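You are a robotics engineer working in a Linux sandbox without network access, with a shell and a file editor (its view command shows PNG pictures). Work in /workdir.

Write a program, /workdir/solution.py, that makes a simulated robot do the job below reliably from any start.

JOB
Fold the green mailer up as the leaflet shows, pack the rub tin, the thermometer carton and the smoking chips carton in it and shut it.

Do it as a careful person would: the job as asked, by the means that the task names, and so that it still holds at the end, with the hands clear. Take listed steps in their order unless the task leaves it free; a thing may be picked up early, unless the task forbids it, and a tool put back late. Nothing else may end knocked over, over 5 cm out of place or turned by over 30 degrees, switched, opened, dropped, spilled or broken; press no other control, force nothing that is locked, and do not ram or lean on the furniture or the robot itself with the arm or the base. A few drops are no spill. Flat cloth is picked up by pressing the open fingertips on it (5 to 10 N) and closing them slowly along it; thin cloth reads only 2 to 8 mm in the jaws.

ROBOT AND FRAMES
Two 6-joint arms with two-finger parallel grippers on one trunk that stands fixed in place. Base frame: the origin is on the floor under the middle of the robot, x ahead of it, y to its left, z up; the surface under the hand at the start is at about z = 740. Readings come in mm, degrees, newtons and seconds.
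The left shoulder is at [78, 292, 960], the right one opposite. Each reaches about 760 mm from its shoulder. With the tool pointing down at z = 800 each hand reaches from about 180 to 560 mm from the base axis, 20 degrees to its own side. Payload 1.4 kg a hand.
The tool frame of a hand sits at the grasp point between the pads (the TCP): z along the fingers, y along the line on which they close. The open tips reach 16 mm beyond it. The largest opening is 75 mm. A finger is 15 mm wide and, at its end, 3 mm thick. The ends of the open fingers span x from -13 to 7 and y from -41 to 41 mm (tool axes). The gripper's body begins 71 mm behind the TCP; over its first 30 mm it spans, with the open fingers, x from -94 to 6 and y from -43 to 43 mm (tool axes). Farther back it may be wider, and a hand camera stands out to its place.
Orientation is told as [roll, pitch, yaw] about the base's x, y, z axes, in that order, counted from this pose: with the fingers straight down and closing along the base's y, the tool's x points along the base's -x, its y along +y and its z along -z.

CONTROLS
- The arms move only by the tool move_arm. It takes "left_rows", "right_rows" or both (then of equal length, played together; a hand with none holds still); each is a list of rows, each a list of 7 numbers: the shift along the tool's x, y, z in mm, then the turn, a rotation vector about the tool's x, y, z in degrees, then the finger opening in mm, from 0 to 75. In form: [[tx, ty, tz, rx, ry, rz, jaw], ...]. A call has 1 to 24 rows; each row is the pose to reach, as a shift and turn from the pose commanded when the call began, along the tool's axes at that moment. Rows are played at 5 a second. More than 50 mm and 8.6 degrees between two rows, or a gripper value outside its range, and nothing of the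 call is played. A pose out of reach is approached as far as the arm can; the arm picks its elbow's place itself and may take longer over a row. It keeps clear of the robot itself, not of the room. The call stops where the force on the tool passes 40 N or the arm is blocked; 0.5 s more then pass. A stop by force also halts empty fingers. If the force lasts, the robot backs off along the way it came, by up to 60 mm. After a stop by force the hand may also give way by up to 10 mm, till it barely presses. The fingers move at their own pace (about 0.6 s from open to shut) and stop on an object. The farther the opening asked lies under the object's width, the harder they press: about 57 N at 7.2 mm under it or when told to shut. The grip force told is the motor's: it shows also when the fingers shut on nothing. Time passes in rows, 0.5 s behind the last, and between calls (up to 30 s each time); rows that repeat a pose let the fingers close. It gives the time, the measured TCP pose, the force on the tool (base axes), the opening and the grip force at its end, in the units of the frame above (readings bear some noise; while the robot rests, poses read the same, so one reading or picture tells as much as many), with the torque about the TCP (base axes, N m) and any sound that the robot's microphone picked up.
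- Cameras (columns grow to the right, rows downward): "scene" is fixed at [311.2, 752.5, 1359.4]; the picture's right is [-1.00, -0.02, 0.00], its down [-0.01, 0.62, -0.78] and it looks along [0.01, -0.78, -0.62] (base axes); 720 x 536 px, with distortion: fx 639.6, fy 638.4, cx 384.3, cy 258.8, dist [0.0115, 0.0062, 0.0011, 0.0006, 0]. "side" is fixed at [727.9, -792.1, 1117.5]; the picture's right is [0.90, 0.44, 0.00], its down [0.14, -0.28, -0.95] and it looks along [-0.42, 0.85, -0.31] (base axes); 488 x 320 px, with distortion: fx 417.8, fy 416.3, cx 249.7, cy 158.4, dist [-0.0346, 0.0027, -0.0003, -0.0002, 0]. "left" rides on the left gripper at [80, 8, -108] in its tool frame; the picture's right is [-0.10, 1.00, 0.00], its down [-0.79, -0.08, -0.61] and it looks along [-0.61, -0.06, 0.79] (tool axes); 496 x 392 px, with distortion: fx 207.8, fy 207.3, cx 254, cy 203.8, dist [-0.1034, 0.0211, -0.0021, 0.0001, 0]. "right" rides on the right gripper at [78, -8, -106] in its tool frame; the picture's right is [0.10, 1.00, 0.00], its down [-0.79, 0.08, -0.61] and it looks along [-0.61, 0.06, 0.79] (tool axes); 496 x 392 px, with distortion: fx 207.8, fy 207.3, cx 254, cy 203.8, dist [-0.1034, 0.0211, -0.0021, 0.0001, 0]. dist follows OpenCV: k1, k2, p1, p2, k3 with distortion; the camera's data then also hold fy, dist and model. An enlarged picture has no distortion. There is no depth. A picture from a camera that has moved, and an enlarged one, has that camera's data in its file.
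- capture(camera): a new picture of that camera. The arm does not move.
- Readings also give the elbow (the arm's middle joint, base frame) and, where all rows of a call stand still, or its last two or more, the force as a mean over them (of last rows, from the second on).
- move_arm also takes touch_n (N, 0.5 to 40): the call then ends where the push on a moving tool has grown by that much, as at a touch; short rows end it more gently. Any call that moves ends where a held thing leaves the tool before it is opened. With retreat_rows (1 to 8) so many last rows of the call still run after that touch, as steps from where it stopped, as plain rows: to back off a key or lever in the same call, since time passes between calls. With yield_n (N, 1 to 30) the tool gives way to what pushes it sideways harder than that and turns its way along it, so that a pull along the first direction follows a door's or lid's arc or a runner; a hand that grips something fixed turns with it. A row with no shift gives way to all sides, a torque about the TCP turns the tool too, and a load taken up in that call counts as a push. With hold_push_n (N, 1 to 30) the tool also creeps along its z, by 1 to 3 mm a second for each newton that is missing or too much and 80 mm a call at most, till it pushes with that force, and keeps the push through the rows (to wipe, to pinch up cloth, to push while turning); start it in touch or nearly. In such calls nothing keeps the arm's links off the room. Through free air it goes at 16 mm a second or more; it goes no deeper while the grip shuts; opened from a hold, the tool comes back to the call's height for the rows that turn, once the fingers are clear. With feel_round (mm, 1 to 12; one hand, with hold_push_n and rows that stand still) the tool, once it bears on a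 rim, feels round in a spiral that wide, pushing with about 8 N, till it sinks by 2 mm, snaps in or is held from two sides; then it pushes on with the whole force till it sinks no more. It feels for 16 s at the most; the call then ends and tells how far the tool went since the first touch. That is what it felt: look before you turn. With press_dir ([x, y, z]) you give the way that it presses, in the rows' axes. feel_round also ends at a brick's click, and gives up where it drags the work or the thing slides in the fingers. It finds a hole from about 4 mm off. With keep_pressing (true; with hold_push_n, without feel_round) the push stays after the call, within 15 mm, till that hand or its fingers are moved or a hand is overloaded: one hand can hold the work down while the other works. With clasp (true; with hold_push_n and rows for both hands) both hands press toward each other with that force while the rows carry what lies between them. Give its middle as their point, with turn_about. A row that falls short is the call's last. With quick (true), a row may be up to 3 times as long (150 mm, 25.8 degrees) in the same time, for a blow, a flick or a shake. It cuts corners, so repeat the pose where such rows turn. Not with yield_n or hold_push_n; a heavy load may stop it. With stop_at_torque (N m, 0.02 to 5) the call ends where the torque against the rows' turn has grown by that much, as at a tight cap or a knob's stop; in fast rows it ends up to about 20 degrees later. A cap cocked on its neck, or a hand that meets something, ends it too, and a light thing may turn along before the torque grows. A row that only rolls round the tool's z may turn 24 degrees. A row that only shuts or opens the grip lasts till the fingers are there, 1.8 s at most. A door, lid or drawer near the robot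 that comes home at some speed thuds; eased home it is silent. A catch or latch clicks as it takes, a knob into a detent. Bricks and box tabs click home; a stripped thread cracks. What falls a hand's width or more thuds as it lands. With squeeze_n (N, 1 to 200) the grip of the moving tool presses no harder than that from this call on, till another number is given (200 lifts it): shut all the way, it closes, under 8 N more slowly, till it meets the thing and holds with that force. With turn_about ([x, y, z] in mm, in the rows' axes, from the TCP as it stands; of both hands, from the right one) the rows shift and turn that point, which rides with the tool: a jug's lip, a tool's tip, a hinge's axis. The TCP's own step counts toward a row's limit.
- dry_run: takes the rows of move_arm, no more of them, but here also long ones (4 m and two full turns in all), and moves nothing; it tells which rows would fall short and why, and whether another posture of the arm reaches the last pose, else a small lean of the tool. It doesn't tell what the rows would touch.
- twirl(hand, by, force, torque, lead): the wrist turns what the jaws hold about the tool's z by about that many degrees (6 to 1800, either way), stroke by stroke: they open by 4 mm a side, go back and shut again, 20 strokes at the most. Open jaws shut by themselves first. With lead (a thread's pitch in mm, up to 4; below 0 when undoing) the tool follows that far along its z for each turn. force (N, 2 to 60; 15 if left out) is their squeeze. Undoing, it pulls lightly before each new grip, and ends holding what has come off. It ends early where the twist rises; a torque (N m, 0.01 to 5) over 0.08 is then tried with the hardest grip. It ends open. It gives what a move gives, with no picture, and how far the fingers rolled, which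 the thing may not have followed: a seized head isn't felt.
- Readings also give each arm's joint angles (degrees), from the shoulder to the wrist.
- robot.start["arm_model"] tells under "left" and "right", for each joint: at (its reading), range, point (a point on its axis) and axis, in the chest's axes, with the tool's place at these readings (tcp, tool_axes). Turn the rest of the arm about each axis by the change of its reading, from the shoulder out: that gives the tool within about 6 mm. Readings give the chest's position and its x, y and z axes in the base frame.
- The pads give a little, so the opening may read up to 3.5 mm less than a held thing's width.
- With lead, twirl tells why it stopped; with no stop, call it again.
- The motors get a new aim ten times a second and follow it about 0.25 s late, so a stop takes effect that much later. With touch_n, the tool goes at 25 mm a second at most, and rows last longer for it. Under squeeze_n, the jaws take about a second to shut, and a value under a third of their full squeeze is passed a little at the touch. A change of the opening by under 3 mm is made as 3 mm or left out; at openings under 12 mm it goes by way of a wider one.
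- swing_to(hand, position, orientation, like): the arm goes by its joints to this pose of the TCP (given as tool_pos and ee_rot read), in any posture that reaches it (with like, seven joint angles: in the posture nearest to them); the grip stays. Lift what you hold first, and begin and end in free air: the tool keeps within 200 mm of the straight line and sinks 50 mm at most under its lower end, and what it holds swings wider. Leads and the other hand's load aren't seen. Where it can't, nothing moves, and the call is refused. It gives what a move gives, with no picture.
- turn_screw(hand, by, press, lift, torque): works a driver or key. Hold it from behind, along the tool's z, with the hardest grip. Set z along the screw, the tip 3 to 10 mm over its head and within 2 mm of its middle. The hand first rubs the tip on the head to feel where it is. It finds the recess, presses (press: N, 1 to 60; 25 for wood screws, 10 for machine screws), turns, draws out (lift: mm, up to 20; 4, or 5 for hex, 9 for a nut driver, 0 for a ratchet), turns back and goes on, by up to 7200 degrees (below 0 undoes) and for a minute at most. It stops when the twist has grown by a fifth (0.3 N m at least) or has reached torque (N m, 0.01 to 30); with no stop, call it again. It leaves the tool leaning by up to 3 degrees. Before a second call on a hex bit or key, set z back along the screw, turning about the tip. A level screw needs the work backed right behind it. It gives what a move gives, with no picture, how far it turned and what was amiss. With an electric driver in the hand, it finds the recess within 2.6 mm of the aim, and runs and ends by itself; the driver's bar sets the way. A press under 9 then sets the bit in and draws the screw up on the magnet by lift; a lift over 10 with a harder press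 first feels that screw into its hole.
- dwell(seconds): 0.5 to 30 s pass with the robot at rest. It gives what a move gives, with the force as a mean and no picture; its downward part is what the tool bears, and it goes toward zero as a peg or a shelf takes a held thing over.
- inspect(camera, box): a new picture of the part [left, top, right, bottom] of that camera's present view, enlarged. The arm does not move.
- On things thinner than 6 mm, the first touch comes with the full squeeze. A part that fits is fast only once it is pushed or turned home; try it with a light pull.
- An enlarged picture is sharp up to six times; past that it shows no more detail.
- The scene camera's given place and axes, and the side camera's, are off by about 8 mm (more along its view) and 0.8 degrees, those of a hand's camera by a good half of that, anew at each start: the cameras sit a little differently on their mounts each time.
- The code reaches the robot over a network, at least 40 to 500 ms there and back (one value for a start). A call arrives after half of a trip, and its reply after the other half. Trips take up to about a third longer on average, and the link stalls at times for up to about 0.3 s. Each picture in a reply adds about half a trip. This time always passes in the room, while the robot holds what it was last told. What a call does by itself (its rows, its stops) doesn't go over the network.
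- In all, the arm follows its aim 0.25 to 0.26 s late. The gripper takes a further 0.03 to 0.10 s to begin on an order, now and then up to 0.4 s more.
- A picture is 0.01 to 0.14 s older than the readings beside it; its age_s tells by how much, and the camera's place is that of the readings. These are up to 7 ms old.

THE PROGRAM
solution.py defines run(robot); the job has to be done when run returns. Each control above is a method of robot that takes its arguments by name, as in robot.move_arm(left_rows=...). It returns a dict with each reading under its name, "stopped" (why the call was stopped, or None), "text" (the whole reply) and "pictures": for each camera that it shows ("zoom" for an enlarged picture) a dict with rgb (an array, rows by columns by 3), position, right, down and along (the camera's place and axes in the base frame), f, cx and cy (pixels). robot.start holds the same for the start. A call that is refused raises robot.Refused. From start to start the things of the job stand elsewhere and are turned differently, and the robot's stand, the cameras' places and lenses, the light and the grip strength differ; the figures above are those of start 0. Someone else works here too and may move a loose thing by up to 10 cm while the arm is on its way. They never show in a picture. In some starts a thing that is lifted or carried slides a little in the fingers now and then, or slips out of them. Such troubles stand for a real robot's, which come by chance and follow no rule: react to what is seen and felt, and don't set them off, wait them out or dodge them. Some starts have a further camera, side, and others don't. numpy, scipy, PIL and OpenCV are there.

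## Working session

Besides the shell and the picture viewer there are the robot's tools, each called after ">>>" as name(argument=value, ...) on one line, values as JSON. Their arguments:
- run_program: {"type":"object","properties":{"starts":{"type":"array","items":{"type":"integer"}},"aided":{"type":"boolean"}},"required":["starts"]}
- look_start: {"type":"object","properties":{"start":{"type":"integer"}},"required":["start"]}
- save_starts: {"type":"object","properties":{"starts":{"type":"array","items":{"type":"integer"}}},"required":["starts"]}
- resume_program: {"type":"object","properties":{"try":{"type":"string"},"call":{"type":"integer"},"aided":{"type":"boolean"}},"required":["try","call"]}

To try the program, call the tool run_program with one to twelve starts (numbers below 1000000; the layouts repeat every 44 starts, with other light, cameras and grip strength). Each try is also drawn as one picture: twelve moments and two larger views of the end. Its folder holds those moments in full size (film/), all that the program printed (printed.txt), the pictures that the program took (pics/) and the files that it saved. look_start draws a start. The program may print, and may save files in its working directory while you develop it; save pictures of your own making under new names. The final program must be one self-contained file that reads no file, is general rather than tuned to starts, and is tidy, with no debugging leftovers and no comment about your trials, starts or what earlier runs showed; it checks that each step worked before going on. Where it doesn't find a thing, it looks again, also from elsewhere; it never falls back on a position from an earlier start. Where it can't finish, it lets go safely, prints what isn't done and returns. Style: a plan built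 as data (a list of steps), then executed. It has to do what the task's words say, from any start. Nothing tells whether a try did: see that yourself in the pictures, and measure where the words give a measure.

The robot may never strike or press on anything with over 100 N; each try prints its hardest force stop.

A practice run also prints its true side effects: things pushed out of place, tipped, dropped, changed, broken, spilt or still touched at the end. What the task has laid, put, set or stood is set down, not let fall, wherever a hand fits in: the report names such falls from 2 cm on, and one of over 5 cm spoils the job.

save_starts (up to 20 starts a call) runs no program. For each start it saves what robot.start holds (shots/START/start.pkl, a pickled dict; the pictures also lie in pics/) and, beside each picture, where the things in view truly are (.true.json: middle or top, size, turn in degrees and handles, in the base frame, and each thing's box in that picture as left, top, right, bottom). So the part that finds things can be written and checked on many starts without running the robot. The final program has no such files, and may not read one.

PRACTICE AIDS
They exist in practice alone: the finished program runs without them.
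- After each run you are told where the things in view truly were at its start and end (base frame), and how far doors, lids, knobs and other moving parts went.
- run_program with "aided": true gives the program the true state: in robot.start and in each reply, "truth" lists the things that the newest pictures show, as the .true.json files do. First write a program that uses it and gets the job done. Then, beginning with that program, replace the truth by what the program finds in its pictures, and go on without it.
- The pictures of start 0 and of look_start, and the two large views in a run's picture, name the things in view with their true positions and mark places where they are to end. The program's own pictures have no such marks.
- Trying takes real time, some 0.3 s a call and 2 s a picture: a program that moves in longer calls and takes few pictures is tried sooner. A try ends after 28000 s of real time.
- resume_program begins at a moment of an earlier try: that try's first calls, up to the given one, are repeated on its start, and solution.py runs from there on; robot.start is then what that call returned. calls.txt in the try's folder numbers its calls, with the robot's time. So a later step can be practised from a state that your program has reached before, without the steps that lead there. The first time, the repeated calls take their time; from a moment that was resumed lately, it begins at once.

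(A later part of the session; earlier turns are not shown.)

>>> run_program(starts=[1,3,4,5,7,17,18,19], aided=true)

```text
start 1: the program ran to its end; ended at 1392 s after 767 calls; force stops 0; side effects: none; picture: runs/066_start1/film.png
truly, at the start (base frame, mm): green mailer middle [424.0, -62.0, 741.0], turned -173.0 degrees; rub tin middle [533.0, 311.0, 748.0], turned -34.0 degrees; green mailer inside top [424.0, -66.0, 743.0], turned -173.0 degrees; thermometer carton middle [346.0, -357.0, 748.0], turned -34.0 degrees; smoking chips carton middle [398.0, 368.0, 748.0], turned -2.0 degrees; green mailer right outer wall middle [296.0, -78.0, 741.0], turned to -0.0 degrees (shut 90.0, open 0.0); green mailer right wall top middle [257.0, -82.0, 741.0], turned to -0.0 degrees (shut 90.0, open 0.0); green mailer right back ear middle [322.0, -160.0, 741.0], turned to 0.0 degrees (shut 90.0, open 0.0); green mailer right inner wall middle [220.0, -87.0, 741.0], turned to -0.0 degrees (shut 90.0, open 0.0); green mailer right front ear middle [301.0, 9.0, 741.0], turned to -0.0 degrees (shut 90.0, open 0.0); green mailer back wall middle [435.0, -148.0, 741.0], turned to -0.0 degrees (shut 90.0, open 0.0); green mailer right lid wing middle [338.0, -245.0, 741.0], turned to 0.0 degrees (shut 90.0, open 0.0); control knob middle [495.0, 638.0, 756.0], turned -65.0 degrees; green mailer front wall middle [413.0, 24.0, 741.0], turned to 0.0 degrees (shut 90.0, open 0.0); green mailer lid middle [445.0, -233.0, 741.0], turned to -0.0 degrees (shut 90.0, open 0.0); knob bezel middle [495.0, 722.0, 746.0], turned -90.0 degrees
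truly, at the end (base frame, mm): green mailer right wall top middle [444.0, -97.0, 813.0], turned to 79.6 degrees (shut 90.0, open 0.0); green mailer left wall top middle [448.0, 83.0, 813.0], turned to 79.6 degrees (shut 90.0, open 0.0); green mailer right outer wall middle [444.0, -101.0, 777.0], turned to 89.7 degrees (shut 90.0, open 0.0); green mailer right inner wall middle [444.0, -93.0, 779.0], turned to 99.8 degrees (shut 90.0, open 0.0); green mailer right lid wing middle [447.0, -86.0, 784.0], turned to 96.1 degrees (shut 90.0, open 0.0); green mailer left outer wall middle [448.0, 86.0, 777.0], turned to 89.7 degrees (shut 90.0, open 0.0); green mailer left inner wall middle [448.0, 79.0, 779.0], turned to 99.7 degrees (shut 90.0, open 0.0); green mailer lid middle [446.0, -7.0, 810.0], turned to 91.5 degrees (shut 90.0, open 0.0); green mailer front wall middle [394.0, -6.0, 777.0], turned to 89.3 degrees (shut 90.0, open 0.0); green mailer tuck flap middle [397.0, -6.0, 776.0], turned to 88.1 degrees (shut 90.0, open 0.0)
truly, parts that move: green mailer right outer wall turns from 90 (shut) to 0 (open) degrees: -0 at the start, -0.5 to 90.4 on the way, 89.7 at the end; green mailer right wall top turns from 90 (shut) to 0 (open) degrees: -0 at the start, -0.1 to 98.9 on the way, 79.6 at the end; green mailer right back ear turns from 90 (shut) to 0 (open) degrees: 0 at the start, -48.7 to 170 on the way, 89.5 at the end; green mailer right inner wall turns from 90 (shut) to 0 (open) degrees: -0 at the start, -0 to 107.8 on the way, 99.8 at the end; green mailer right front ear turns from 90 (shut) to 0 (open) degrees: -0 at the start, -69.7 to 163.3 on the way, 89.5 at the end; green mailer back wall turns from 90 (shut) to 0 (open) degrees: -0 at the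 start, -0.1 to 153.6 on the way, 91.1 at the end; green mailer right lid wing turns from 90 (shut) to 0 (open) degrees: 0 at the start, -25.3 to 167.7 on the way, 96.1 at the end; green mailer front wall turns from 90 (shut) to 0 (open) degrees: 0 at the start, -0.1 to 160.8 on the way, 89.3 at the end

start 3: the program ran to its end; ended at 1342 s after 796 calls; force stops 1, the hardest at 40 N; side effects: none; picture: runs/066_start3/film.png
truly, at the start (base frame, mm): green mailer middle [305.0, -57.0, 741.0], turned -110.0 degrees; rub tin middle [243.0, 347.0, 748.0], turned 46.0 degrees; green mailer inside top [308.0, -58.0, 743.0], turned -110.0 degrees; thermometer carton middle [449.0, -352.0, 748.0], turned -106.0 degrees; smoking chips carton middle [393.0, 271.0, 748.0], turned -56.0 degrees; green mailer right outer wall middle [260.0, -178.0, 741.0], turned to -0.0 degrees (shut 90.0, open 0.0); green mailer right back ear middle [346.0, -192.0, 741.0], turned to 0.0 degrees (shut 90.0, open 0.0); green mailer back wall middle [386.0, -87.0, 741.0], turned to -0.0 degrees (shut 90.0, open 0.0); green mailer right wall top middle [246.0, -214.0, 741.0], turned to -0.0 degrees (shut 90.0, open 0.0); green mailer right front ear middle [185.0, -133.0, 741.0], turned to -0.0 degrees (shut 90.0, open 0.0); green mailer right inner wall middle [233.0, -250.0, 741.0], turned to -0.0 degrees (shut 90.0, open 0.0); green mailer front wall middle [223.0, -27.0, 741.0], turned to 0.0 degrees (shut 90.0, open 0.0); green mailer right lid wing middle [428.0, -218.0, 741.0], turned to 0.0 degrees (shut 90.0, open 0.0); green mailer lid middle [466.0, -117.0, 741.0], turned to -0.0 degrees (shut 90.0, open 0.0); green mailer left inner wall middle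 [376.0, 136.0, 741.0], turned to -0.0 degrees (shut 90.0, open 0.0); green mailer left front ear middle [264.0, 78.0, 741.0], turned to -0.0 degrees (shut 90.0, open 0.0)
truly, at the end (base frame, mm): green mailer left wall top middle [444.0, 86.0, 813.0], turned to 81.2 degrees (shut 90.0, open 0.0); green mailer right wall top middle [460.0, -93.0, 813.0], turned to 80.0 degrees (shut 90.0, open 0.0); green mailer left outer wall middle [443.0, 90.0, 777.0], turned to 89.7 degrees (shut 90.0, open 0.0); green mailer left inner wall middle [444.0, 83.0, 779.0], turned to 98.2 degrees (shut 90.0, open 0.0); green mailer right outer wall middle [461.0, -96.0, 777.0], turned to 89.7 degrees (shut 90.0, open 0.0); green mailer right inner wall middle [460.0, -89.0, 779.0], turned to 99.3 degrees (shut 90.0, open 0.0); green mailer right lid wing middle [462.0, -82.0, 784.0], turned to 95.5 degrees (shut 90.0, open 0.0); green mailer lid middle [452.0, -3.0, 810.0], turned to 91.5 degrees (shut 90.0, open 0.0); green mailer front wall middle [400.0, -8.0, 777.0], turned to 89.3 degrees (shut 90.0, open 0.0); green mailer back wall middle [503.0, 1.0, 777.0], turned to 91.1 degrees (shut 90.0, open 0.0)
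truly, parts that move: green mailer right outer wall turns from 90 (shut) to 0 (open) degrees: -0 at the start, -3.5 to 90.4 on the way, 89.7 at the end; green mailer right back ear turns from 90 (shut) to 0 (open) degrees: 0 at the start, -54.8 to 168.4 on the way, 89.5 at the end; green mailer back wall turns from 90 (shut) to 0 (open) degrees: -0 at the start, -0 to 154.5 on the way, 91.1 at the end; green mailer right wall top turns from 90 (shut) to 0 (open) degrees: -0 at the start, -0.5 to 98.9 on the way, 80 at the end; green mailer right front ear turns from 90 (shut) to 0 (open) degrees: -0 at the start, -78.3 to 166.7 on the way, 89.5 at the end; green mailer right inner wall turns from 90 (shut) to 0 (open) degrees: -0 at the start, -0.4 to 107.9 on the way, 99.3 at the end; green mailer front wall turns from 90 (shut) to 0 (open) degrees: 0 at the start, 0 to 162.8 on the way, 89.3 at the end; green mailer right lid wing turns from 90 (shut) to 0 (open) degrees: 0 at the start, -25.2 to 166.6 on the way, 95.5 at the end

start 4: the program ran to its end; ended at 1657 s after 785 calls; force stops 0; side effects: none; picture: runs/066_start4/film.png
truly, at the start (base frame, mm): green mailer middle [239.0, -24.0, 741.0], turned -92.0 degrees; rub tin middle [479.0, 224.0, 748.0], turned 147.0 degrees; green mailer inside top [243.0, -24.0, 743.0], turned -92.0 degrees; thermometer carton middle [484.0, -279.0, 748.0], turned 84.0 degrees; smoking chips carton middle [312.0, 316.0, 748.0], turned -81.0 degrees; green mailer right outer wall middle [234.0, -153.0, 741.0], turned to -0.0 degrees (shut 90.0, open 0.0); green mailer right back ear middle [320.0, -140.0, 741.0], turned to 0.0 degrees (shut 90.0, open 0.0); green mailer back wall middle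 [326.0, -28.0, 741.0], turned to -0.0 degrees (shut 90.0, open 0.0); green mailer right wall top middle [233.0, -192.0, 741.0], turned to -0.0 degrees (shut 90.0, open 0.0); green mailer right front ear middle [150.0, -134.0, 741.0], turned to -0.0 degrees (shut 90.0, open 0.0); green mailer front wall middle [153.0, -21.0, 741.0], turned to -0.0 degrees (shut 90.0, open 0.0); green mailer right inner wall middle [232.0, -230.0, 741.0], turned to -0.0 degrees (shut 90.0, open 0.0); green mailer right lid wing middle [407.0, -139.0, 741.0], turned to 0.0 degrees (shut 90.0, open 0.0); green mailer lid middle [412.0, -31.0, 741.0], turned to -0.0 degrees (shut 90.0, open 0.0); green mailer left back ear middle [329.0, 85.0, 741.0], turned to 0.0 degrees (shut 90.0, open 0.0); green mailer left outer wall middle [244.0, 105.0, 741.0], turned to -0.0 degrees (shut 90.0, open 0.0)
truly, at the end (base frame, mm): green mailer left wall top middle [421.0, 86.0, 813.0], turned to 80.3 degrees (shut 90.0, open 0.0); green mailer right wall top middle [427.0, -94.0, 813.0], turned to 79.5 degrees (shut 90.0, open 0.0); green mailer left outer wall middle [420.0, 90.0, 777.0], turned to 89.7 degrees (shut 90.0, open 0.0); green mailer right outer wall middle [428.0, -97.0, 777.0], turned to 89.7 degrees (shut 90.0, open 0.0); green mailer left inner wall middle [421.0, 83.0, 779.0], turned to 99.0 degrees (shut 90.0, open 0.0); green mailer left lid wing middle [423.0, 76.0, 784.0], turned to 94.4 degrees (shut 90.0, open 0.0); green mailer right lid wing middle [429.0, -83.0, 784.0], turned to 95.4 degrees (shut 90.0, open 0.0); green mailer lid middle [424.0, -4.0, 810.0], turned to 91.5 degrees (shut 90.0, open 0.0); green mailer front wall middle [372.0, -6.0, 777.0], turned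 to 89.3 degrees (shut 90.0, open 0.0); green mailer tuck flap middle [375.0, -6.0, 776.0], turned to 88.1 degrees (shut 90.0, open 0.0); green mailer back wall middle [475.0, -2.0, 777.0], turned to 91.1 degrees (shut 90.0, open 0.0)
truly, parts that move: green mailer right outer wall turns from 90 (shut) to 0 (open) degrees: -0 at the start, -0.3 to 90.4 on the way, 89.7 at the end; green mailer right back ear turns from 90 (shut) to 0 (open) degrees: 0 at the start, -65.5 to 166.6 on the way, 89.5 at the end; green mailer back wall turns from 90 (shut) to 0 (open) degrees: -0 at the start, -0 to 157.6 on the way, 91.1 at the end; green mailer right wall top turns from 90 (shut) to 0 (open) degrees: -0 at the start, -0.1 to 97.8 on the way, 79.5 at the end; green mailer right front ear turns from 90 (shut) to 0 (open) degrees: -0 at the start, -71.7 to 162.7 on the way, 89.5 at the end; green mailer front wall turns from 90 (shut) to 0 (open) degrees: -0 at the start, -0 to 161.1 on the way, 89.3 at the end; green mailer right inner wall turns from 90 (shut) to 0 (open) degrees: -0 at the start, -0 to 111.3 on the way, 99.9 at the end; green mailer right lid wing turns from 90 (shut) to 0 (open) degrees: 0 at the start, -24.7 to 165.6 on the way, 95.4 at the end

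start 5: the program ran to its end; ended at 1347 s after 761 calls; force stops 0; side effects: none; picture: runs/066_start5/film.png
truly, at the start (base frame, mm): green mailer middle [408.0, -20.0, 741.0], turned -106.0 degrees; rub tin middle [326.0, 375.0, 748.0], turned 74.0 degrees; green mailer inside top [412.0, -21.0, 743.0], turned -106.0 degrees; thermometer carton middle [567.0, -343.0, 748.0], turned -48.0 degrees; smoking chips carton middle [638.0, 296.0, 748.0], turned 67.0 degrees; green mailer left front ear middle [358.0, 113.0, 741.0], turned to -0.0 degrees (shut 90.0, open 0.0); green mailer left inner wall middle [466.0, 178.0, 741.0], turned to -0.0 degrees (shut 90.0, open 0.0); green mailer left wall top middle [455.0, 141.0, 741.0], turned to -0.0 degrees (shut 90.0, open 0.0); green mailer left outer wall middle [444.0, 104.0, 741.0], turned to -0.0 degrees (shut 90.0, open 0.0); green mailer right front ear middle [294.0, -104.0, 741.0], turned to -0.0 degrees (shut 90.0, open 0.0); green mailer front wall middle [325.0, 5.0, 741.0], turned to 0.0 degrees (shut 90.0, open 0.0); green mailer right outer wall middle [372.0, -143.0, 741.0], turned to -0.0 degrees (shut 90.0, open 0.0); green mailer right wall top middle [361.0, -181.0, 741.0], turned to -0.0 degrees (shut 90.0, open 0.0); green mailer right inner wall middle [350.0, -217.0, 741.0], turned to -0.0 degrees (shut 90.0, open 0.0); green mailer left back ear middle [522.0, 64.0, 741.0], turned to 0.0 degrees (shut 90.0, open 0.0); green mailer right back ear middle [458.0, -152.0, 741.0], turned to 0.0 degrees (shut 90.0, open 0.0)
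truly, at the end (base frame, mm): green mailer right wall top middle [436.0, -91.0, 813.0], turned to 79.3 degrees (shut 90.0, open 0.0); green mailer left wall top middle [425.0, 90.0, 813.0], turned to 79.7 degrees (shut 90.0, open 0.0); green mailer right outer wall middle [436.0, -94.0, 777.0], turned to 89.7 degrees (shut 90.0, open 0.0); green mailer left outer wall middle [425.0, 93.0, 777.0], turned to 89.7 degrees (shut 90.0, open 0.0); green mailer right lid wing middle [438.0, -81.0, 784.0], turned to 93.7 degrees (shut 90.0, open 0.0); green mailer right inner wall middle [436.0, -87.0, 779.0], turned to 100.0 degrees (shut 90.0, open 0.0); green mailer left inner wall middle [426.0, 86.0, 779.0], turned to 99.7 degrees (shut 90.0, open 0.0); green mailer lid middle [431.0, 0.0, 810.0], turned to 91.5 degrees (shut 90.0, open 0.0); green mailer front wall middle [379.0, -4.0, 777.0], turned to 89.3 degrees (shut 90.0, open 0.0)
truly, parts that move: green mailer left front ear turns from 90 (shut) to 0 (open) degrees: -0 at the start, -61.5 to 159 on the way, 89.5 at the end; green mailer left inner wall turns from 90 (shut) to 0 (open) degrees: -0 at the start, -0 to 107.8 on the way, 99.7 at the end; green mailer left wall top turns from 90 (shut) to 0 (open) degrees: -0 at the start, -0.3 to 98.9 on the way, 79.7 at the end; green mailer left outer wall turns from 90 (shut) to 0 (open) degrees: -0 at the start, -2.8 to 90.4 on the way, 89.7 at the end; green mailer right front ear turns from 90 (shut) to 0 (open) degrees: -0 at the start, -61.5 to 161.4 on the way, 89.5 at the end; green mailer front wall turns from 90 (shut) to 0 (open) degrees: 0 at the start, -0.1 to 157.7 on the way, 89.3 at the end; green mailer right outer wall turns from 90 (shut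) to 0 (open) degrees: -0 at the start, -0.1 to 90.4 on the way, 89.7 at the end; green mailer right wall top turns from 90 (shut) to 0 (open) degrees: -0 at the start, -0.1 to 99 on the way, 79.3 at the end

start 7: the program ran to its end; ended at 266 s after 174 calls; force stops 0; side effects: none; picture: runs/066_start7/film.png
truly, at the start (base frame, mm): green mailer middle [278.0, -39.0, 741.0], turned -107.0 degrees; rub tin middle [231.0, 351.0, 748.0], turned 131.0 degrees; green mailer inside top [282.0, -40.0, 743.0], turned -107.0 degrees; thermometer carton middle [441.0, -298.0, 748.0], turned -89.0 degrees; smoking chips carton middle [493.0, 213.0, 748.0], turned 136.0 degrees; green mailer back wall middle [361.0, -65.0, 741.0], turned to -0.0 degrees (shut 90.0, open 0.0); green mailer right back ear middle [326.0, -172.0, 741.0], turned to 0.0 degrees (shut 90.0, open 0.0); green mailer right outer wall middle [239.0, -162.0, 741.0], turned to -0.0 degrees (shut 90.0, open 0.0); green mailer lid middle [443.0, -91.0, 741.0], turned to -0.0 degrees (shut 90.0, open 0.0); green mailer right lid wing middle [409.0, -193.0, 741.0], turned to 0.0 degrees (shut 90.0, open 0.0); green mailer right wall top middle [228.0, -199.0, 741.0], turned to -0.0 degrees (shut 90.0, open 0.0); green mailer front wall middle [195.0, -13.0, 741.0], turned to 0.0 degrees (shut 90.0, open 0.0); green mailer left back ear middle [393.0, 43.0, 741.0], turned to 0.0 degrees (shut 90.0, open 0.0); green mailer right front ear middle [163.0, -121.0, 741.0], turned to -0.0 degrees (shut 90.0, open 0.0); green mailer left outer wall middle [317.0, 84.0, 741.0], turned to -0.0 degrees (shut 90.0, open 0.0); green mailer right inner wall middle [216.0, -235.0,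 741.0], turned to -0.0 degrees (shut 90.0, open 0.0)
truly, at the end (base frame, mm): green mailer middle [267.0, -1.0, 741.0], turned -91.0 degrees; rub tin middle [231.0, 351.0, 748.0], turned 131.0 degrees; green mailer inside top [271.0, -1.0, 743.0], turned -91.0 degrees; thermometer carton middle [391.0, -394.0, 748.0], turned -178.0 degrees; smoking chips carton middle [343.0, 387.0, 748.0], turned 92.0 degrees; green mailer right lid wing middle [387.0, -110.0, 839.0], turned to 12.5 degrees (shut 90.0, open 0.0); green mailer left lid wing middle [394.0, 106.0, 836.0], turned to 0.1 degrees (shut 90.0, open 0.0); green mailer right inner wall middle [264.0, -206.0, 742.0], turned to 0.0 degrees (shut 90.0, open 0.0); green mailer left inner wall middle [270.0, 205.0, 741.0], turned to 0.1 degrees (shut 90.0, open 0.0); green mailer right wall top middle [265.0, -168.0, 742.0], turned to 0.0 degrees (shut 90.0, open 0.0); green mailer left wall top middle [269.0, 167.0, 742.0], turned to -0.1 degrees (shut 90.0, open 0.0); green mailer right back ear middle [338.0, -114.0, 768.0], turned to 0.1 degrees (shut 90.0, open 0.0); green mailer left back ear middle [342.0, 111.0, 768.0], turned to -1.0 degrees (shut 90.0, open 0.0); green mailer right outer wall middle [265.0, -130.0, 741.0], turned to 0.0 degrees (shut 90.0, open 0.0); green mailer left outer wall middle [269.0, 128.0, 742.0], turned to 0.0 degrees (shut 90.0, open 0.0); green mailer left front ear middle [183.0, 113.0, 742.0], turned to 1.3 degrees (shut 90.0, open 0.0)
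truly, parts that move: green mailer back wall turns from 90 (shut) to 0 (open) degrees: -0 at the start, -0 to 113.6 on the way, 51.4 at the end; green mailer right back ear turns from 90 (shut) to 0 (open) degrees: 0 at the start, 0 to 0.1 on the way, 0.1 at the end; green mailer right outer wall turns from 90 (shut) to 0 (open) degrees: -0 at the start, -0.4 to 0.2 on the way, 0 at the end; green mailer lid turns from 90 (shut) to 0 (open) degrees: -0 at the start, -0 to 10.4 on the way, 1 at the end; green mailer right lid wing turns from 90 (shut) to 0 (open) degrees: 0 at the start, 0 to 30.1 on the way, 12.5 at the end; green mailer right wall top turns from 90 (shut) to 0 (open) degrees: -0 at the start, -0 to -0 on the way, 0 at the end; green mailer front wall turns from 90 (shut) to 0 (open) degrees: 0 at the start, 0 to 0 on the way, 0 at the end; green mailer left back ear turns from 90 (shut) to 0 (open) degrees: 0 at the start, -3.3 to 0.6 on the way, -1 at the end

start 17: the program ran to its end; ended at 1406 s after 825 calls; force stops 0; side effects: none; picture: runs/066_start17/film.png
truly, at the start (base frame, mm): green mailer middle [414.0, 46.0, 741.0], turned -68.0 degrees; rub tin middle [495.0, 419.0, 748.0], turned -116.0 degrees; green mailer inside top [418.0, 48.0, 743.0], turned -68.0 degrees; thermometer carton middle [446.0, -291.0, 748.0], turned 160.0 degrees; smoking chips carton middle [634.0, 373.0, 748.0], turned -158.0 degrees; green mailer right front ear middle [377.0, -90.0, 741.0], turned to -0.0 degrees (shut 90.0, open 0.0); green mailer front wall middle [334.0, 14.0, 741.0], turned to 0.0 degrees (shut 90.0, open 0.0); green mailer right outer wall middle [462.0, -74.0, 741.0], turned to -0.0 degrees (shut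 90.0, open 0.0); green mailer right wall top middle [477.0, -110.0, 741.0], turned to -0.0 degrees (shut 90.0, open 0.0); green mailer right inner wall middle [491.0, -145.0, 741.0], turned to -0.0 degrees (shut 90.0, open 0.0); green mailer left front ear middle [293.0, 119.0, 741.0], turned to -0.0 degrees (shut 90.0, open 0.0); green mailer right back ear middle [536.0, -27.0, 741.0], turned to 0.0 degrees (shut 90.0, open 0.0); green mailer back wall middle [495.0, 78.0, 741.0], turned to -0.0 degrees (shut 90.0, open 0.0); green mailer left outer wall middle [367.0, 166.0, 741.0], turned to -0.0 degrees (shut 90.0, open 0.0); green mailer left wall top middle [352.0, 202.0, 741.0], turned to -0.0 degrees (shut 90.0, open 0.0); green mailer left back ear middle [452.0, 182.0, 741.0], turned to 0.0 degrees (shut 90.0, open 0.0)
truly, at the end (base frame, mm): green mailer right wall top middle [424.0, -92.0, 813.0], turned to 80.8 degrees (shut 90.0, open 0.0); green mailer left wall top middle [415.0, 88.0, 813.0], turned to 80.4 degrees (shut 90.0, open 0.0); green mailer right outer wall middle [424.0, -95.0, 777.0], turned to 89.7 degrees (shut 90.0, open 0.0); green mailer left outer wall middle [415.0, 91.0, 777.0], turned to 89.7 degrees (shut 90.0, open 0.0); green mailer right lid wing middle [425.0, -82.0, 784.0], turned to 94.6 degrees (shut 90.0, open 0.0); green mailer right inner wall middle [423.0, -88.0, 779.0], turned to 98.6 degrees (shut 90.0, open 0.0); green mailer left inner wall middle [415.0, 84.0, 779.0], turned to 98.9 degrees (shut 90.0, open 0.0); green mailer lid middle [419.0, -2.0, 810.0], turned to 91.5 degrees (shut 90.0, open 0.0); green mailer front wall middle [367.0, -5.0, 777.0], turned to 89.3 degrees (shut 90.0, open 0.0)
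truly, parts that move: green mailer right front ear turns from 90 (shut) to 0 (open) degrees: -0 at the start, -51.9 to 163.1 on the way, 89.5 at the end; green mailer front wall turns from 90 (shut) to 0 (open) degrees: 0 at the start, 0 to 155.5 on the way, 89.3 at the end; green mailer right outer wall turns from 90 (shut) to 0 (open) degrees: -0 at the start, -3.2 to 90.4 on the way, 89.7 at the end; green mailer right wall top turns from 90 (shut) to 0 (open) degrees: -0 at the start, -0 to 98.8 on the way, 80.8 at the end; green mailer right inner wall turns from 90 (shut) to 0 (open) degrees: -0 at the start, -0 to 107.2 on the way, 98.6 at the end; green mailer left front ear turns from 90 (shut) to 0 (open) degrees: -0 at the start, -51.9 to 160.2 on the way, 89.5 at the end; green mailer right back ear turns from 90 (shut) to 0 (open) degrees: 0 at the start, -58.4 to 172 on the way, 89.5 at the end; green mailer back wall turns from 90 (shut) to 0 (open) degrees: -0 at the start, -0 to 157.5 on the way, 91.1 at the end

start 18: the program ran to its end; ended at 1593 s after 733 calls; force stops 0; side effects: none; picture: runs/066_start18/film.png
truly, at the start (base frame, mm): green mailer middle [239.0, 58.0, 741.0], turned -84.0 degrees; rub tin middle [320.0, 382.0, 748.0], turned 100.0 degrees; green mailer inside top [242.0, 59.0, 743.0], turned -84.0 degrees; thermometer carton middle [470.0, -213.0, 748.0], turned 42.0 degrees; smoking chips carton middle [456.0, 298.0, 748.0], turned 151.0 degrees; green mailer right outer wall middle [251.0, -70.0, 741.0], turned to -0.0 degrees (shut 90.0, open 0.0); green mailer left back ear middle [312.0, 179.0, 741.0], turned to 0.0 degrees (shut 90.0, open 0.0); green mailer right back ear middle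 [335.0, -45.0, 741.0], turned to 0.0 degrees (shut 90.0, open 0.0); green mailer right wall top middle [255.0, -109.0, 741.0], turned to -0.0 degrees (shut 90.0, open 0.0); green mailer left wall top middle [222.0, 226.0, 741.0], turned to -0.0 degrees (shut 90.0, open 0.0); green mailer left inner wall middle [218.0, 263.0, 741.0], turned to -0.0 degrees (shut 90.0, open 0.0); green mailer left outer wall middle [226.0, 187.0, 741.0], turned to -0.0 degrees (shut 90.0, open 0.0); green mailer left lid wing middle [399.0, 183.0, 741.0], turned to 0.0 degrees (shut 90.0, open 0.0); green mailer right front ear middle [165.0, -62.0, 741.0], turned to -0.0 degrees (shut 90.0, open 0.0); green mailer right inner wall middle [259.0, -146.0, 741.0], turned to -0.0 degrees (shut 90.0, open 0.0); green mailer back wall middle [325.0, 67.0, 741.0], turned to -0.0 degrees (shut 90.0, open 0.0)
truly, at the end (base frame, mm): green mailer right wall top middle [435.0, -94.0, 813.0], turned to 79.9 degrees (shut 90.0, open 0.0); green mailer left wall top middle [433.0, 86.0, 813.0], turned to 79.7 degrees (shut 90.0, open 0.0); green mailer right outer wall middle [436.0, -97.0, 777.0], turned to 89.7 degrees (shut 90.0, open 0.0); green mailer right inner wall middle [435.0, -90.0, 779.0], turned to 99.4 degrees (shut 90.0, open 0.0); green mailer right lid wing middle [438.0, -83.0, 784.0], turned to 96.2 degrees (shut 90.0, open 0.0); green mailer left outer wall middle [433.0, 90.0, 777.0], turned to 89.7 degrees (shut 90.0, open 0.0); green mailer left inner wall middle [433.0, 83.0, 779.0], turned to 99.6 degrees (shut 90.0, open 0.0); green mailer lid middle [434.0, -4.0, 810.0], turned to 91.5 degrees (shut 90.0, open 0.0); green mailer front wall middle [382.0, -5.0,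 777.0], turned to 89.3 degrees (shut 90.0, open 0.0); green mailer tuck flap middle [385.0, -5.0, 776.0], turned to 88.1 degrees (shut 90.0, open 0.0); green mailer back wall middle [485.0, -3.0, 777.0], turned to 91.1 degrees (shut 90.0, open 0.0)
truly, parts that move: green mailer right outer wall turns from 90 (shut) to 0 (open) degrees: -0 at the start, -0.4 to 90.4 on the way, 89.7 at the end; green mailer left back ear turns from 90 (shut) to 0 (open) degrees: 0 at the start, -47.4 to 165.7 on the way, 89.5 at the end; green mailer right back ear turns from 90 (shut) to 0 (open) degrees: 0 at the start, -73 to 171.2 on the way, 89.5 at the end; green mailer right wall top turns from 90 (shut) to 0 (open) degrees: -0 at the start, -0.1 to 98.9 on the way, 79.9 at the end; green mailer left wall top turns from 90 (shut) to 0 (open) degrees: -0 at the start, -0.3 to 99 on the way, 79.7 at the end; green mailer left inner wall turns from 90 (shut) to 0 (open) degrees: -0 at the start, -0 to 107.8 on the way, 99.6 at the end; green mailer left outer wall turns from 90 (shut) to 0 (open) degrees: -0 at the start, -2.6 to 90.4 on the way, 89.7 at the end; green mailer left lid wing turns from 90 (shut) to 0 (open) degrees: 0 at the start, -23.7 to 166.4 on the way, 96.2 at the end

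start 19: the program ran to its end; ended at 1524 s after 754 calls; force stops 0; side effects: none; picture: runs/066_start19/film.png
truly, at the start (base frame, mm): green mailer middle [453.0, 9.0, 741.0], turned -97.0 degrees; rub tin middle [361.0, 364.0, 748.0], turned -55.0 degrees; green mailer inside top [457.0, 8.0, 743.0], turned -97.0 degrees; thermometer carton middle [571.0, -244.0, 748.0], turned 132.0 degrees; smoking chips carton middle [648.0, 390.0, 748.0], turned -37.0 degrees; green mailer left front ear middle [381.0, 131.0, 741.0], turned to -0.0 degrees (shut 90.0, open 0.0); green mailer left wall top middle [473.0, 176.0, 741.0], turned to -0.0 degrees (shut 90.0, open 0.0); green mailer left inner wall middle [477.0, 213.0, 741.0], turned to -0.0 degrees (shut 90.0, open 0.0); green mailer left outer wall middle [468.0, 137.0, 741.0], turned to -0.0 degrees (shut 90.0, open 0.0); green mailer front wall middle [367.0, 19.0, 741.0], turned to 0.0 degrees (shut 90.0, open 0.0); green mailer left back ear middle [551.0, 111.0, 741.0], turned to 0.0 degrees (shut 90.0, open 0.0); green mailer right inner wall middle [428.0, -195.0, 741.0], turned to -0.0 degrees (shut 90.0, open 0.0); green mailer back wall middle [539.0, -2.0, 741.0], turned to -0.0 degrees (shut 90.0, open 0.0); green mailer right front ear middle [354.0, -93.0, 741.0], turned to -0.0 degrees (shut 90.0, open 0.0); green mailer right wall top middle [433.0, -158.0, 741.0], turned to -0.0 degrees (shut 90.0, open 0.0); green mailer left lid wing middle [636.0, 96.0, 741.0], turned to 0.0 degrees (shut 90.0, open 0.0)
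truly, at the end (base frame, mm): green mailer right wall top middle [422.0, -84.0, 813.0], turned to 79.9 degrees (shut 90.0, open 0.0); green mailer left wall top middle [424.0, 97.0, 813.0], turned to 80.0 degrees (shut 90.0, open 0.0); green mailer right outer wall middle [422.0, -87.0, 777.0], turned to 89.7 degrees (shut 90.0, open 0.0); green mailer right inner wall middle [422.0, -80.0, 779.0], turned to 99.5 degrees (shut 90.0, open 0.0); green mailer right lid wing middle [425.0, -74.0, 784.0], turned to 94.6 degrees (shut 90.0, open 0.0); green mailer left outer wall middle [424.0, 100.0, 777.0], turned to 89.7 degrees (shut 90.0, open 0.0); green mailer left inner wall middle [424.0, 93.0, 779.0], turned to 99.3 degrees (shut 90.0, open 0.0); green mailer lid middle [423.0, 6.0, 810.0], turned to 91.5 degrees (shut 90.0, open 0.0); green mailer front wall middle [371.0, 7.0, 777.0], turned to 89.3 degrees (shut 90.0, open 0.0); green mailer tuck flap middle [374.0, 7.0, 776.0], turned to 88.1 degrees (shut 90.0, open 0.0); green mailer back wall middle [474.0, 6.0, 777.0], turned to 91.1 degrees (shut 90.0, open 0.0)
truly, parts that move: green mailer left front ear turns from 90 (shut) to 0 (open) degrees: -0 at the start, -78.8 to 162.4 on the way, 89.5 at the end; green mailer left wall top turns from 90 (shut) to 0 (open) degrees: -0 at the start, -0.3 to 98.9 on the way, 80 at the end; green mailer left inner wall turns from 90 (shut) to 0 (open) degrees: -0 at the start, -0 to 107.6 on the way, 99.3 at the end; green mailer left outer wall turns from 90 (shut) to 0 (open) degrees: -0 at the start, -2.6 to 90.4 on the way, 89.7 at the end; green mailer front wall turns from 90 (shut) to 0 (open) degrees: 0 at the start, 0 to 163.3 on the way, 89.3 at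 the end; green mailer left back ear turns from 90 (shut) to 0 (open) degrees: 0 at the start, -60.9 to 168.5 on the way, 89.5 at the end; green mailer right inner wall turns from 90 (shut) to 0 (open) degrees: -0 at the start, -0 to 106.7 on the way, 99.5 at the end; green mailer back wall turns from 90 (shut) to 0 (open) degrees: -0 at the start, -0 to 156.7 on the way, 91.1 at the end
```

```bash
cd /workdir; for d in runs/066_start*; do echo "== $d"; grep -h "TROUBLE\|STOP\|FAILED\|CRASH\|settle\|None" $d/log.txt | grep -v "left the tool" | cut -c1-170 | head -10; done; awk '/^## 6 /,0' runs/066_start7/log.txt | cut -c1-165
```

```text
== runs/066_start1
== runs/066_start17
  TROUBLE the right side did not lock {y=0}
  STOP stopped in row 14 (left hand): the arm was blocked; the commanded pose is now the measured one
  TROUBLE stopped in row 14 (left hand): the arm was blocked; the commanded pose is now the measured one {x=439 lwt=80 liw=100}
  TROUBLE no hand gets at the smoking chips carton {}
  near smo None None {}
  TROUBLE a wing did not take the bend {}
  TROUBLE the lid's flap slipped from the fingers {}
== runs/066_start18
== runs/066_start19
  held None 10 {rub=343,384,786,-88,1}
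== runs/066_start3
  STOP stopped in row 8 (right hand): the force on the tool passed its limit at 40 N (the readings are from after the stop); the commanded pose is now the measured one
  TROUBLE stopped in row 8 (right hand): the force on the tool passed its limit at 40 N (the readings are from after the stop); the commanded pose is now the measured one
  settle left 12.7 1.6
  held None 10 {smo=366,372,784,-91,1}
== runs/066_start4
  TROUBLE the right side did not lock {y=-2 rbe=90 riw=109}
== runs/066_start5
  TROUBLE the right side did not lock {}
== runs/066_start7
  TROUBLE the hands do not reach the blank {}
  TROUBLE the hands do not reach the blank {}
  TROUBLE the hands do not reach the blank {}
FAILED slide the blank on {x=267 yaw=-91 bw=51 rlw=12}
## 6 start the back wall t=140.3 {}
  look lr 934/44 e 2,-2,-1 d 0,-1,4 0,1,0 bw=-0 l=-0 {}
  look rs 888/20 e 3,-3,-1 d 0,0,0 0,0,1 l=-1 bw=1 rlw=-0 {}
  look r 175/4 e 3,1,-1 d 0,0,-2 {}
  pinched r 73,177,-2 e 8,-5,-7 F 2,-1,25 w60 {rlw=30}
  look rs 890/20 e 3,-3,-1 d 0,0,0 1,0,1 l=-1 bw=1 rlw=9 {rlw=9}
  look r 245/13 e 0,-1,0 d 0,0,0 rlw=9 {}
  under r 101,184,17 e 2,2,3 F 1,2,0 w23 {rlw=16}
  gripped r 103,184,17 e 0,2,3 F 0,0,1 w2 {rlw=29}
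  lifted r 103,116,118 e 0,2,1 F 0,2,1 w2 {x=266 bw=46 l=10 low=-2}
  look rs 822/14 e 3,-3,-1 d 0,0,0 0,0,0 l=-0 bw=18 rlw=12 {bw=18 l=0 rlw=12 low=0}
  look rs 531/4 e 2,-1,-1 d 1,-1,-1 -1,2,0 bw=18 l=-0 tf=0 {}
  swung r 47,-33,178 e -1,8,5 F 0,-2,1 w0 {bw=114 l=7}
  look rs 674/16 e 2,-3,-1 d 0,0,0 -1,0,0 bw=52!114 l=1 tf=0 rlw=13 {l=1}
## 7 slide the blank on t=253.2 {}
  look lrs 1102/46 e 3,-2,-1 d 0,-1,4 0,1,0 0,1,0 bw=52!114 {}
  TROUBLE the hands do not reach the blank {}
## 7r slide the blank on t=263.5 {bw=51}
  look lrs 1281/58 e 4,-1,-1 d -1,-2,4 0,1,0 0,1,1 bw=52 {}
  TROUBLE the hands do not reach the blank {}
## 7rr slide the blank on t=263.5 {}
  look lrs 1280/60 e 4,-1,-1 d -1,-2,4 0,1,0 1,1,1 bw=52 {}
  TROUBLE the hands do not reach the blank {}
FAILED slide the blank on {x=267 yaw=-91 bw=51 rlw=12}
```

```bash
cd /workdir && sed -n '1,/^def on_front_wall/p' p/f_fold.py
```

```text
# ---------------------------------------------------------------- bringing the mailer to its place

# Places for the box's middle: the best x for the arms, and the depth needed between it and the leaflet.
FLAT_PLACE, BACK_PLACE, FRONT_PLACE, WORK_PLACE = (372, 315), (378, 240), (441, 0), (430, 0)


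def place_for(rig, place, turn=0):
    return on_table(min(place[0], rig.free_to - place[1]), 0, turn - 90)


def is_at(rig, goal, distance, angle):
    return all(np.less(apart(rig.box, goal), (distance, angle)))


def sliding_path(rig, goal):
    """Places of the blank from here to the goal, turning about its middle and keeping off the leaflet."""
    start, end = apply(rig.box, BLANK_MIDDLE), apply(goal, BLANK_MIDDLE)
    turn = wrapped(yaw_of(goal) - yaw_of(rig.box))
    limit = max(rig.free_to - 15, *(apply(B, BLANK_RIM)[:, 0].max() for B in (rig.box, goal)))
    count = int(max(np.linalg.norm(end - start) / 14, abs(turn) / 4)) + 1
    path = []
    for t in np.linspace(0, 1, count + 1):
        B = pose(start + t * (end - start), rot("z", yaw_of(rig.box) + t * turn)) @ pose(-BLANK_MIDDLE, np.eye(3))
        path.append(shifted(B, [min(0, limit - apply(B, BLANK_RIM)[:, 0].max()), 0, 0]))
    return path


def sliding_tilt(hand, point):
    return np.clip((from_shoulder(hand, point)[0] - 400) / 5, 0, 35)


def sliding_axes(rig, hand, point):
    """The hand leans off the walls once they stand, and else as its reach needs."""
    if walls_begun(rig):
        return aimed(-115 * HANDS[hand], 33, -90 * HANDS[hand])
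    return aimed(from_shoulder(hand, point)[1], sliding_tilt(hand, point), 0)


def walls_begun(rig):
    return max(rig.angles.get("front", 0), rig.angles.get("back", 0)) > 5


def choose_stroke(rig, path):
    """The two points of the blank that the hands can take farthest along the path, and how far that is."""
    if walls_begun(rig):
        spots = np.array([(-210, 0, 5.0), (210, 0, 5.0)])
    else:
        outline = BLANK.astype(np.float32)
        spots = np.array([(x, y, 5.0) for x in np.arange(-210.0, 211, 35) for y in np.arange(-90.0, 270, 30)
                          if cv2.pointPolygonTest(outline, (x, y), True) > 27])
    places = np.array([apply(B, spots) for B in path[:17]])
    fine = {hand: np.array([[p[0] > 285 + 1.3 * sliding_tilt(hand, p) and from_shoulder(hand, p)[0] < 585
                             and s * p[1] > -110 for p in points] for points in places])
            for hand, s in HANDS.items()}
    gap = places[:, :, None, 1] - places[:, None, :, 1]
    steps = np.cumprod(fine["left"][:, :, None] & fine["right"][:, None] & (gap > 150), 0).sum(0)
    off_middle = np.linalg.norm((spots[:, None] + spots) / 2 - BLANK_MIDDLE, axis=2)
    merit = 100 * steps + np.minimum(gap[0], 260) / 4 - off_middle / 4
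    left, right = np.unravel_index(merit.argmax(), merit.shape)
    return {"left": places[:steps[left, right], left], "right": places[:steps[left, right], right]}


def carried_along(before, after):
    """The motion on the table that takes a pair of points to another."""
    (x0, y0, _), (x1, y1, _) = before[1] - before[0], after[1] - after[0]
    R = rot("z", np.degrees(np.arctan2(y1, x1) - np.arctan2(y0, x0)))
    return pose((np.mean(after, 0) - R @ np.mean(before, 0)) * [1, 1, 0], R)


def slide(rig, place):
    """Slides and turns the blank under a fingertip of each hand to its place for the next fold."""
    goal = place_for(rig, place)
    for _ in range(16):
        rig.look(*HANDS, "scene", slack=(15, 5), **{name: 3 for name in ("front", "back") if name in rig.angles})
        if is_at(rig, goal, 11, 3.5):
            return
        path = sliding_path(rig, goal)
        tracks = choose_stroke(rig, path)
        if len(tracks["left"]) < 2:
            raise Trouble("the hands do not reach the blank")
        ways = {hand: [rig.from_base(placed(point, sliding_axes(rig, hand, point))) for point in track]
                for hand, track in tracks.items()}
        rig.move(**{hand: way[0].moved(0, 0, 110) for hand, way in ways.items()}, jaw=0, squeeze_n=20)
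        ends = drag(rig, 7.5, **ways)
        lift(rig, *HANDS, up=110)
        rig.move(**rig.goal, jaw=75, hold=3)
        rig.box = carried_along([tracks[hand][0] for hand in HANDS], [ends[hand] for hand in HANDS]) @ rig.box
    raise Trouble("the blank does not slide to its place")


# ---------------------------------------------------------------- the front and the back wall

ACROSS_FLAP = np.array([[0, 0, -1.0], [-1, 0, 0], [0, 1, 0]])  # fingers in a panel's plane, from its right


def on_flap(angles, flap, x, y, slant, back_off=0.0):
    """The fingers on both faces of a flap, reaching in from the right at a slant."""
    F = frames(angles)[flap]
    R = F[:3, :3] @ rot("z", slant) @ ACROSS_FLAP
    return placed(apply(F, [x, y, 1.5]) - back_off * R[:, 2], R)


@dataclass
class Handle:
    """The light flap by which a flat wall is taken off the table, and how the right hand works on it."""
    flap: str
    crease: float  # X of its crease
    edge: tuple  # the middle of its outer edge
    lean: float  # of the hand that pinches it up
    roll: float
    slant: float  # of the hand that grips it


HANDLES = {"back": Handle("right_wing", 82, (144.2, 182), lean=30, roll=30, slant=-8),
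           "front": Handle("right_front_ear", 90, (137.5, -82), lean=18, roll=25, slant=-29)}


def hold_flat(rig):
    """The left hand holds the blank's left side down with both fingertips."""
    press(rig, 26, left=placed([-215, 0, 5], leaning(33, 0, 0), HEEL).opened(66))


def let_flat_go(rig):
    lift(rig, "left")
    park(rig, "left")


def follow_hold(rig, hand_before, box_before):
    """The blank goes where the soft arm that holds it gives way to."""
    hand = rig.tool("left")
    R = rot("z", 1.15 * rotvec(hand[:3, :3] @ hand_before[:3, :3].T)[2])
    x, y, _ = apply(hand, HEEL) + R @ (box_before[:3, 3] - apply(hand_before, HEEL))
    rig.box = pose([x, y, TABLE], R @ box_before[:3, :3])


def pinch_up(rig, handle):
    """Bends a flat flap up: one fingertip presses beside its crease, the other bears on its edge, and the hand rolls."""
    outer, inner = np.array([6.5, -37.5, 16]), np.array([6.5, 39, 16])

    def axes(roll):
        return rot("y", -roll) @ leaning(0, handle.lean, 90) @ rot("z", 4)

    def over(height):
        return placed([*handle.edge, height], axes(-5), outer).moved(3, 0, 0)

    def rolled(roll, newtons, outer_share=0.0, inward=0.0):
        return replace(placed([*foot, 5], axes(roll), inner), force=np.array([-inward, 0, -newtons]),
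                       at=inner + outer_share * (outer - inner))

    def slope(way):
        return np.degrees(np.arcsin(way.T[2, :3] @ (outer - inner) / 76.5))

    rig.go("right", [over(70), over(14)], jaw=75, hold=3)
    rig.look("right", pivot=outer, slack=(10, 3))
    rig.exactly("right", over(8), axes=(1, 1, 0))
    rig.go("right", over(0).pressing(2), step=4, hold=1)
    rig.go("right", replace(over(0).moved(-3, 0, 0), force=np.array([-4.5, 0, -2])), step=4, hold=2)
    foot = apply(rig.now("right").T, inner)[:2]
    rig.go("right", [rolled(-3, newtons, 0.5, 2) for newtons in (4, 12)], step=4, hold=1)
    level = slope(rig.now("right")) - slope(rolled(0, 0))
    rig.go("right", rolled(level, 25, 0.11), step=10, hold=2)
    rig.go("right", rig.goal["right"], jaw=handle.edge[0] - handle.crease - 12, squeeze_n=6, hold=3)
    rig.go("right", [rolled(level + roll, 24) for roll in np.linspace(3, handle.roll, 6)], hold=1)
    #D trace(rig, "pinched", "right")
    rig.go("right", rolled(level + handle.roll, 6), jaw=75, hold=1)
    rig.go("right", rolled(level + handle.roll - 4, 0).moved(10, 0, 25), step=15)


def lift_wall(rig, wall):
    """Slides a finger under the wall's bent flap, grips the flap and swings the wall up by it."""
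    handle = HANDLES[wall]

    def at(angle, back_off=0.0):
        return on_flap({wall: angle, handle.flap: 30}, handle.flap, handle.crease + 24, handle.edge[1],
                       handle.slant, back_off)

    low = at(0).moved(0, 0, 6)  # the lower of the parted fingers skims the table
    rig.go("right", [low.moved(65, 0, 80), low.moved(55, 0, 12)], jaw=36, hold=3)
    rig.look("right", slack=(8, 3), **{handle.flap: 4})
    rig.exactly("right", low.moved(50, 0, 2))
    rig.go("right", [low.moved(30, 0, 0), low.moved(-8, 0, 0), at(0).moved(-4, 0, 0).opened(22)], step=10, hold=1)
    #D trace(rig, "under", "right")
    rig.go("right", at(0), jaw=0, squeeze_n=30, hold=4)
    #D trace(rig, "gripped", "right")
    rig.go("right", [replace(at(angle), force=on_panel({wall: angle}, wall, 0, 0)[1])
                     for angle in np.linspace(0, 56, 11)[1:]], hold=2)
    #D trace(rig, "lifted", "right")
    rig.go("right", [at(angle) for angle in np.linspace(56, 20, 6)[1:]])
    rig.go("right", at(20), jaw=36, hold=2)
    rig.go("right", [at(20, 45), at(20, 45).moved(25, 0, 60)])
    rig.angles.update({wall: 16, handle.flap: 12})


def start_wall(rig, wall):
    """Gives a flat wall its first bend, so that a finger can get behind it. The left hand stays on the blank."""
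    handle = HANDLES[wall]
    park(rig, *HANDS)
    if rig.angles.get(wall, 0) < 8:
        rig.look(*HANDS, back=3, lid=2)
    hold_flat(rig)
    for _ in range(7):
        rig.look("right", "scene", guesses=({}, {wall: 0}, {wall: 25}), lid=3, **{"back": 3, wall: 8, handle.flap: 8})
        if rig.angles[wall] > 8:
            return
        if rig.angles[handle.flap] < 6:
            pinch_up(rig, handle)
            rig.angles[handle.flap] = 6
        else:
            lift_wall(rig, wall)
        park(rig, "right")
    raise Trouble(f"the {wall} wall does not come off the table")


def behind_lid(angle, radius=195, x=52):
    """The shut fingers, reaching in from the right, behind the back wall and lid at this angle."""
    heading, tilt, spin = keyed(angle, [(13, 155, 60, 75), (70, 162, 60, 90), (90, 165, 60, 110),
                                        (130, 171, 45, 150), (170, 178, 30, 178)])
    c, s = cs(angle)
    R = aimed(heading, tilt, spin)
    gap = 6 + 22 * max(0, -R[:, 2] @ [0, -s, c]) / abs(R[0, 2])
    return placed([x, 51.5 + radius * c + gap * s, max(7, 1.5 + radius * s - gap * c)], R)


def lid_elevation(rig):
    """The angle about the back crease at which the lid's flap is, sag included."""
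    _, y, z = on_panel(rig.angles, "tuck", 0, 246.5)[0]
    return np.degrees(np.arctan2(z, y - 51.5))


def look_behind_lid(rig):
    elevation = lid_elevation(rig)
    rig.go("right", [placed([190, 110, 80 + elevation], aimed(160, 60, 75)),
                     behind_lid(max(10, elevation - 5), x=150)], jaw=0, squeeze_n=20, hold=3)
    back = rig.angles["back"]
    rig.look("right", "scene", guesses=({}, {"back": back - 8}, {"back": back + 8}), back=6, lid=3, tuck=2)


def swing_lid(rig, top):
    """Swings the back wall up by a finger behind the lid's flap."""
    before = rig.tool("left"), rig.box
    start = max(2.5, lid_elevation(rig) - 10)
    rig.go("right", [behind_lid(start + 3.5, x=105), behind_lid(start, x=100), behind_lid(start, x=60)], step=12)
    angles = np.arange(top, start + 4, -7)[::-1]
    for part in np.array_split(angles, len(angles) // 7 + 1):
        rig.go("right", [behind_lid(a, x=np.interp(a, [10, 40], [60, 48])) for a in part], step=20, hold=1)
        follow_hold(rig, *before)
    #D trace(rig, "swung", "right")


def start_back_wall(rig):
    """Bends the back wall half way up, which takes the lid well off the table."""
    start_wall(rig, "back")
    look_behind_lid(rig)
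    swing_lid(rig, 120)
    rig.go("right", [behind_lid(a, x=48) for a in range(110, 45, -10)] + [behind_lid(48, x=175)], step=25)
    park(rig, "right")
    rig.look("right", "scene", guesses=({"back": 52}, {"back": 35}, {}), back=10, lid=4, tuck=2, right_wing=5)
    if rig.angles["back"] < 35:
        raise Trouble("the back wall fell back")
    let_flat_go(rig)


def start_front_wall(rig):
    start_wall(rig, "front")
    let_flat_go(rig)


def bear_down(rig, s, effort):
    """Overbends the back (s = 1) or front wall (s = -1) under the finger, since the crease springs back.

    The effort is the angle to go to; what it has over 170 degrees is made up by holding on for longer.
    """
    start = rig.now("right")
    origin = apply(start.T, HEEL)
    radius = np.hypot(s * origin[1] - 51.5, origin[2] - 1.5)
    for force in np.arange(4, 27, 1.5):
        _, y, z = apply(rig.now("right").T, HEEL)
        angle = np.degrees(np.arctan2(max(0, z - 1.5), s * y - 51.5))
        if angle > min(effort, 173) - 1.5:
            break
        along, across = cs(min(158, angle + 4, effort - 4))
        push = np.array([0, -0.7 * s * across, along])
        point = [origin[0], s * (51.5 + radius * along), 1.5 + radius * across]
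        rig.go("right", replace(placed(point, start.T[:3, :3], HEEL), force=force * push / np.linalg.norm(push)),
               step=8, hold=1)
    rig.wait(np.clip(1.5 * (effort - angle), 1, 30))
    #D trace(rig, f"bear {effort:.0f} a={angle:.0f} f={force}", "right")
    rig.go("right", rig.now("right"), step=10)


def set_wall(rig, wall, overbend, upright):
    """Overbends a wall, a little more each time, until it stands by itself at the angle upright."""
    park(rig, *HANDS)
    rig.look(*HANDS, "scene", guesses=({}, {wall: 55}, {wall: 80}), front=5, back=5, lid=3)
    if rig.angles[wall] > upright - 3:
        return
    hold_flat(rig)
    ears = {f"{side}_{wall}_ear": 10 for side in HANDS}
    guesses = [{wall: angle, **dict.fromkeys(ears, bend)}
               for angle, bend in ((80, -10), (90, -25), (100, -45), (55, 0))]
    effort = 155
    for _ in range(6):
        overbend(rig, effort)
        park(rig, "right")
        rig.look("right", "scene", guesses=guesses, lid=4, **{"front": 3, "back": 3, wall: 8}, **ears)
        if rig.angles[wall] > upright - 3:
            break
        effort += min(20, (upright - rig.angles[wall]) / 0.6)
    let_flat_go(rig)
    if rig.angles[wall] < upright - 8:
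        raise Trouble(f"the {wall} wall does not stay up")


def overbend_back(rig, effort):
    look_behind_lid(rig)
    swing_lid(rig, 130)
    rig.go("right", [behind_lid(128, 160, 48), behind_lid(130, 125, 45), behind_lid(135, 80, 40)], step=15, hold=1)
    bear_down(rig, 1, effort)
    rig.go("right", [behind_lid(a, 90, 45) for a in (140, 125, 110)]
           + [behind_lid(100, 150), behind_lid(90), behind_lid(75), behind_lid(75, x=175)], step=25)


def before_front(angle, push=0.0):
    """The fingers against the front wall's edge, and from 65 degrees on against its face."""
    c, s = cs(angle)
    outward, normal = np.array([0, -c, s]), np.array([0, s, c])
    over = 15 * np.clip((angle - 65) / 15, 0, 1)
    way = placed(np.array([-10, -51.5, 1.5]) + (71.5 - over) * outward - 1.5 * normal,
                 leaning(-28, np.interp(angle, [10, 90], [22, 15]), 180), np.array([3, -3.8, 2 + over]))
    return replace(way, force=push * normal - np.interp(angle, [30, 70], [1.5, 0]) * outward)


def overbend_front(rig, effort):
    def apart_from_wall():
        return before_front(np.clip(rig.angles["front"], 17, 60)).pressing(0).moved(0, -16, -2)

    rig.go("right", [apart_from_wall().moved(40, -10, 90), apart_from_wall().moved(0, 0, 20)],
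           jaw=0, squeeze_n=20, hold=3)
    rig.look("right", front=2, back=3)
    rig.exactly("right", apart_from_wall())
    start = rig.angles["front"]
    rig.go("right", [before_front(a, np.clip(0.5 + 0.1 * (a - start), 0, 3.4))
                     for a in np.arange(130, np.clip(start, 15, 60), -6)[::-1]], step=10, hold=1)
    bear_down(rig, -1, effort)
    rig.go("right", [before_front(a).pressing(0) for a in np.linspace(135, 70, 6)], step=15)
    rig.go("right", placed([60, -85, 120], leaning(-28, 15, 180), HEEL))


# ---------------------------------------------------------------- the ears and the side walls

def on_front_wall(rig, angle, lean=0):
```

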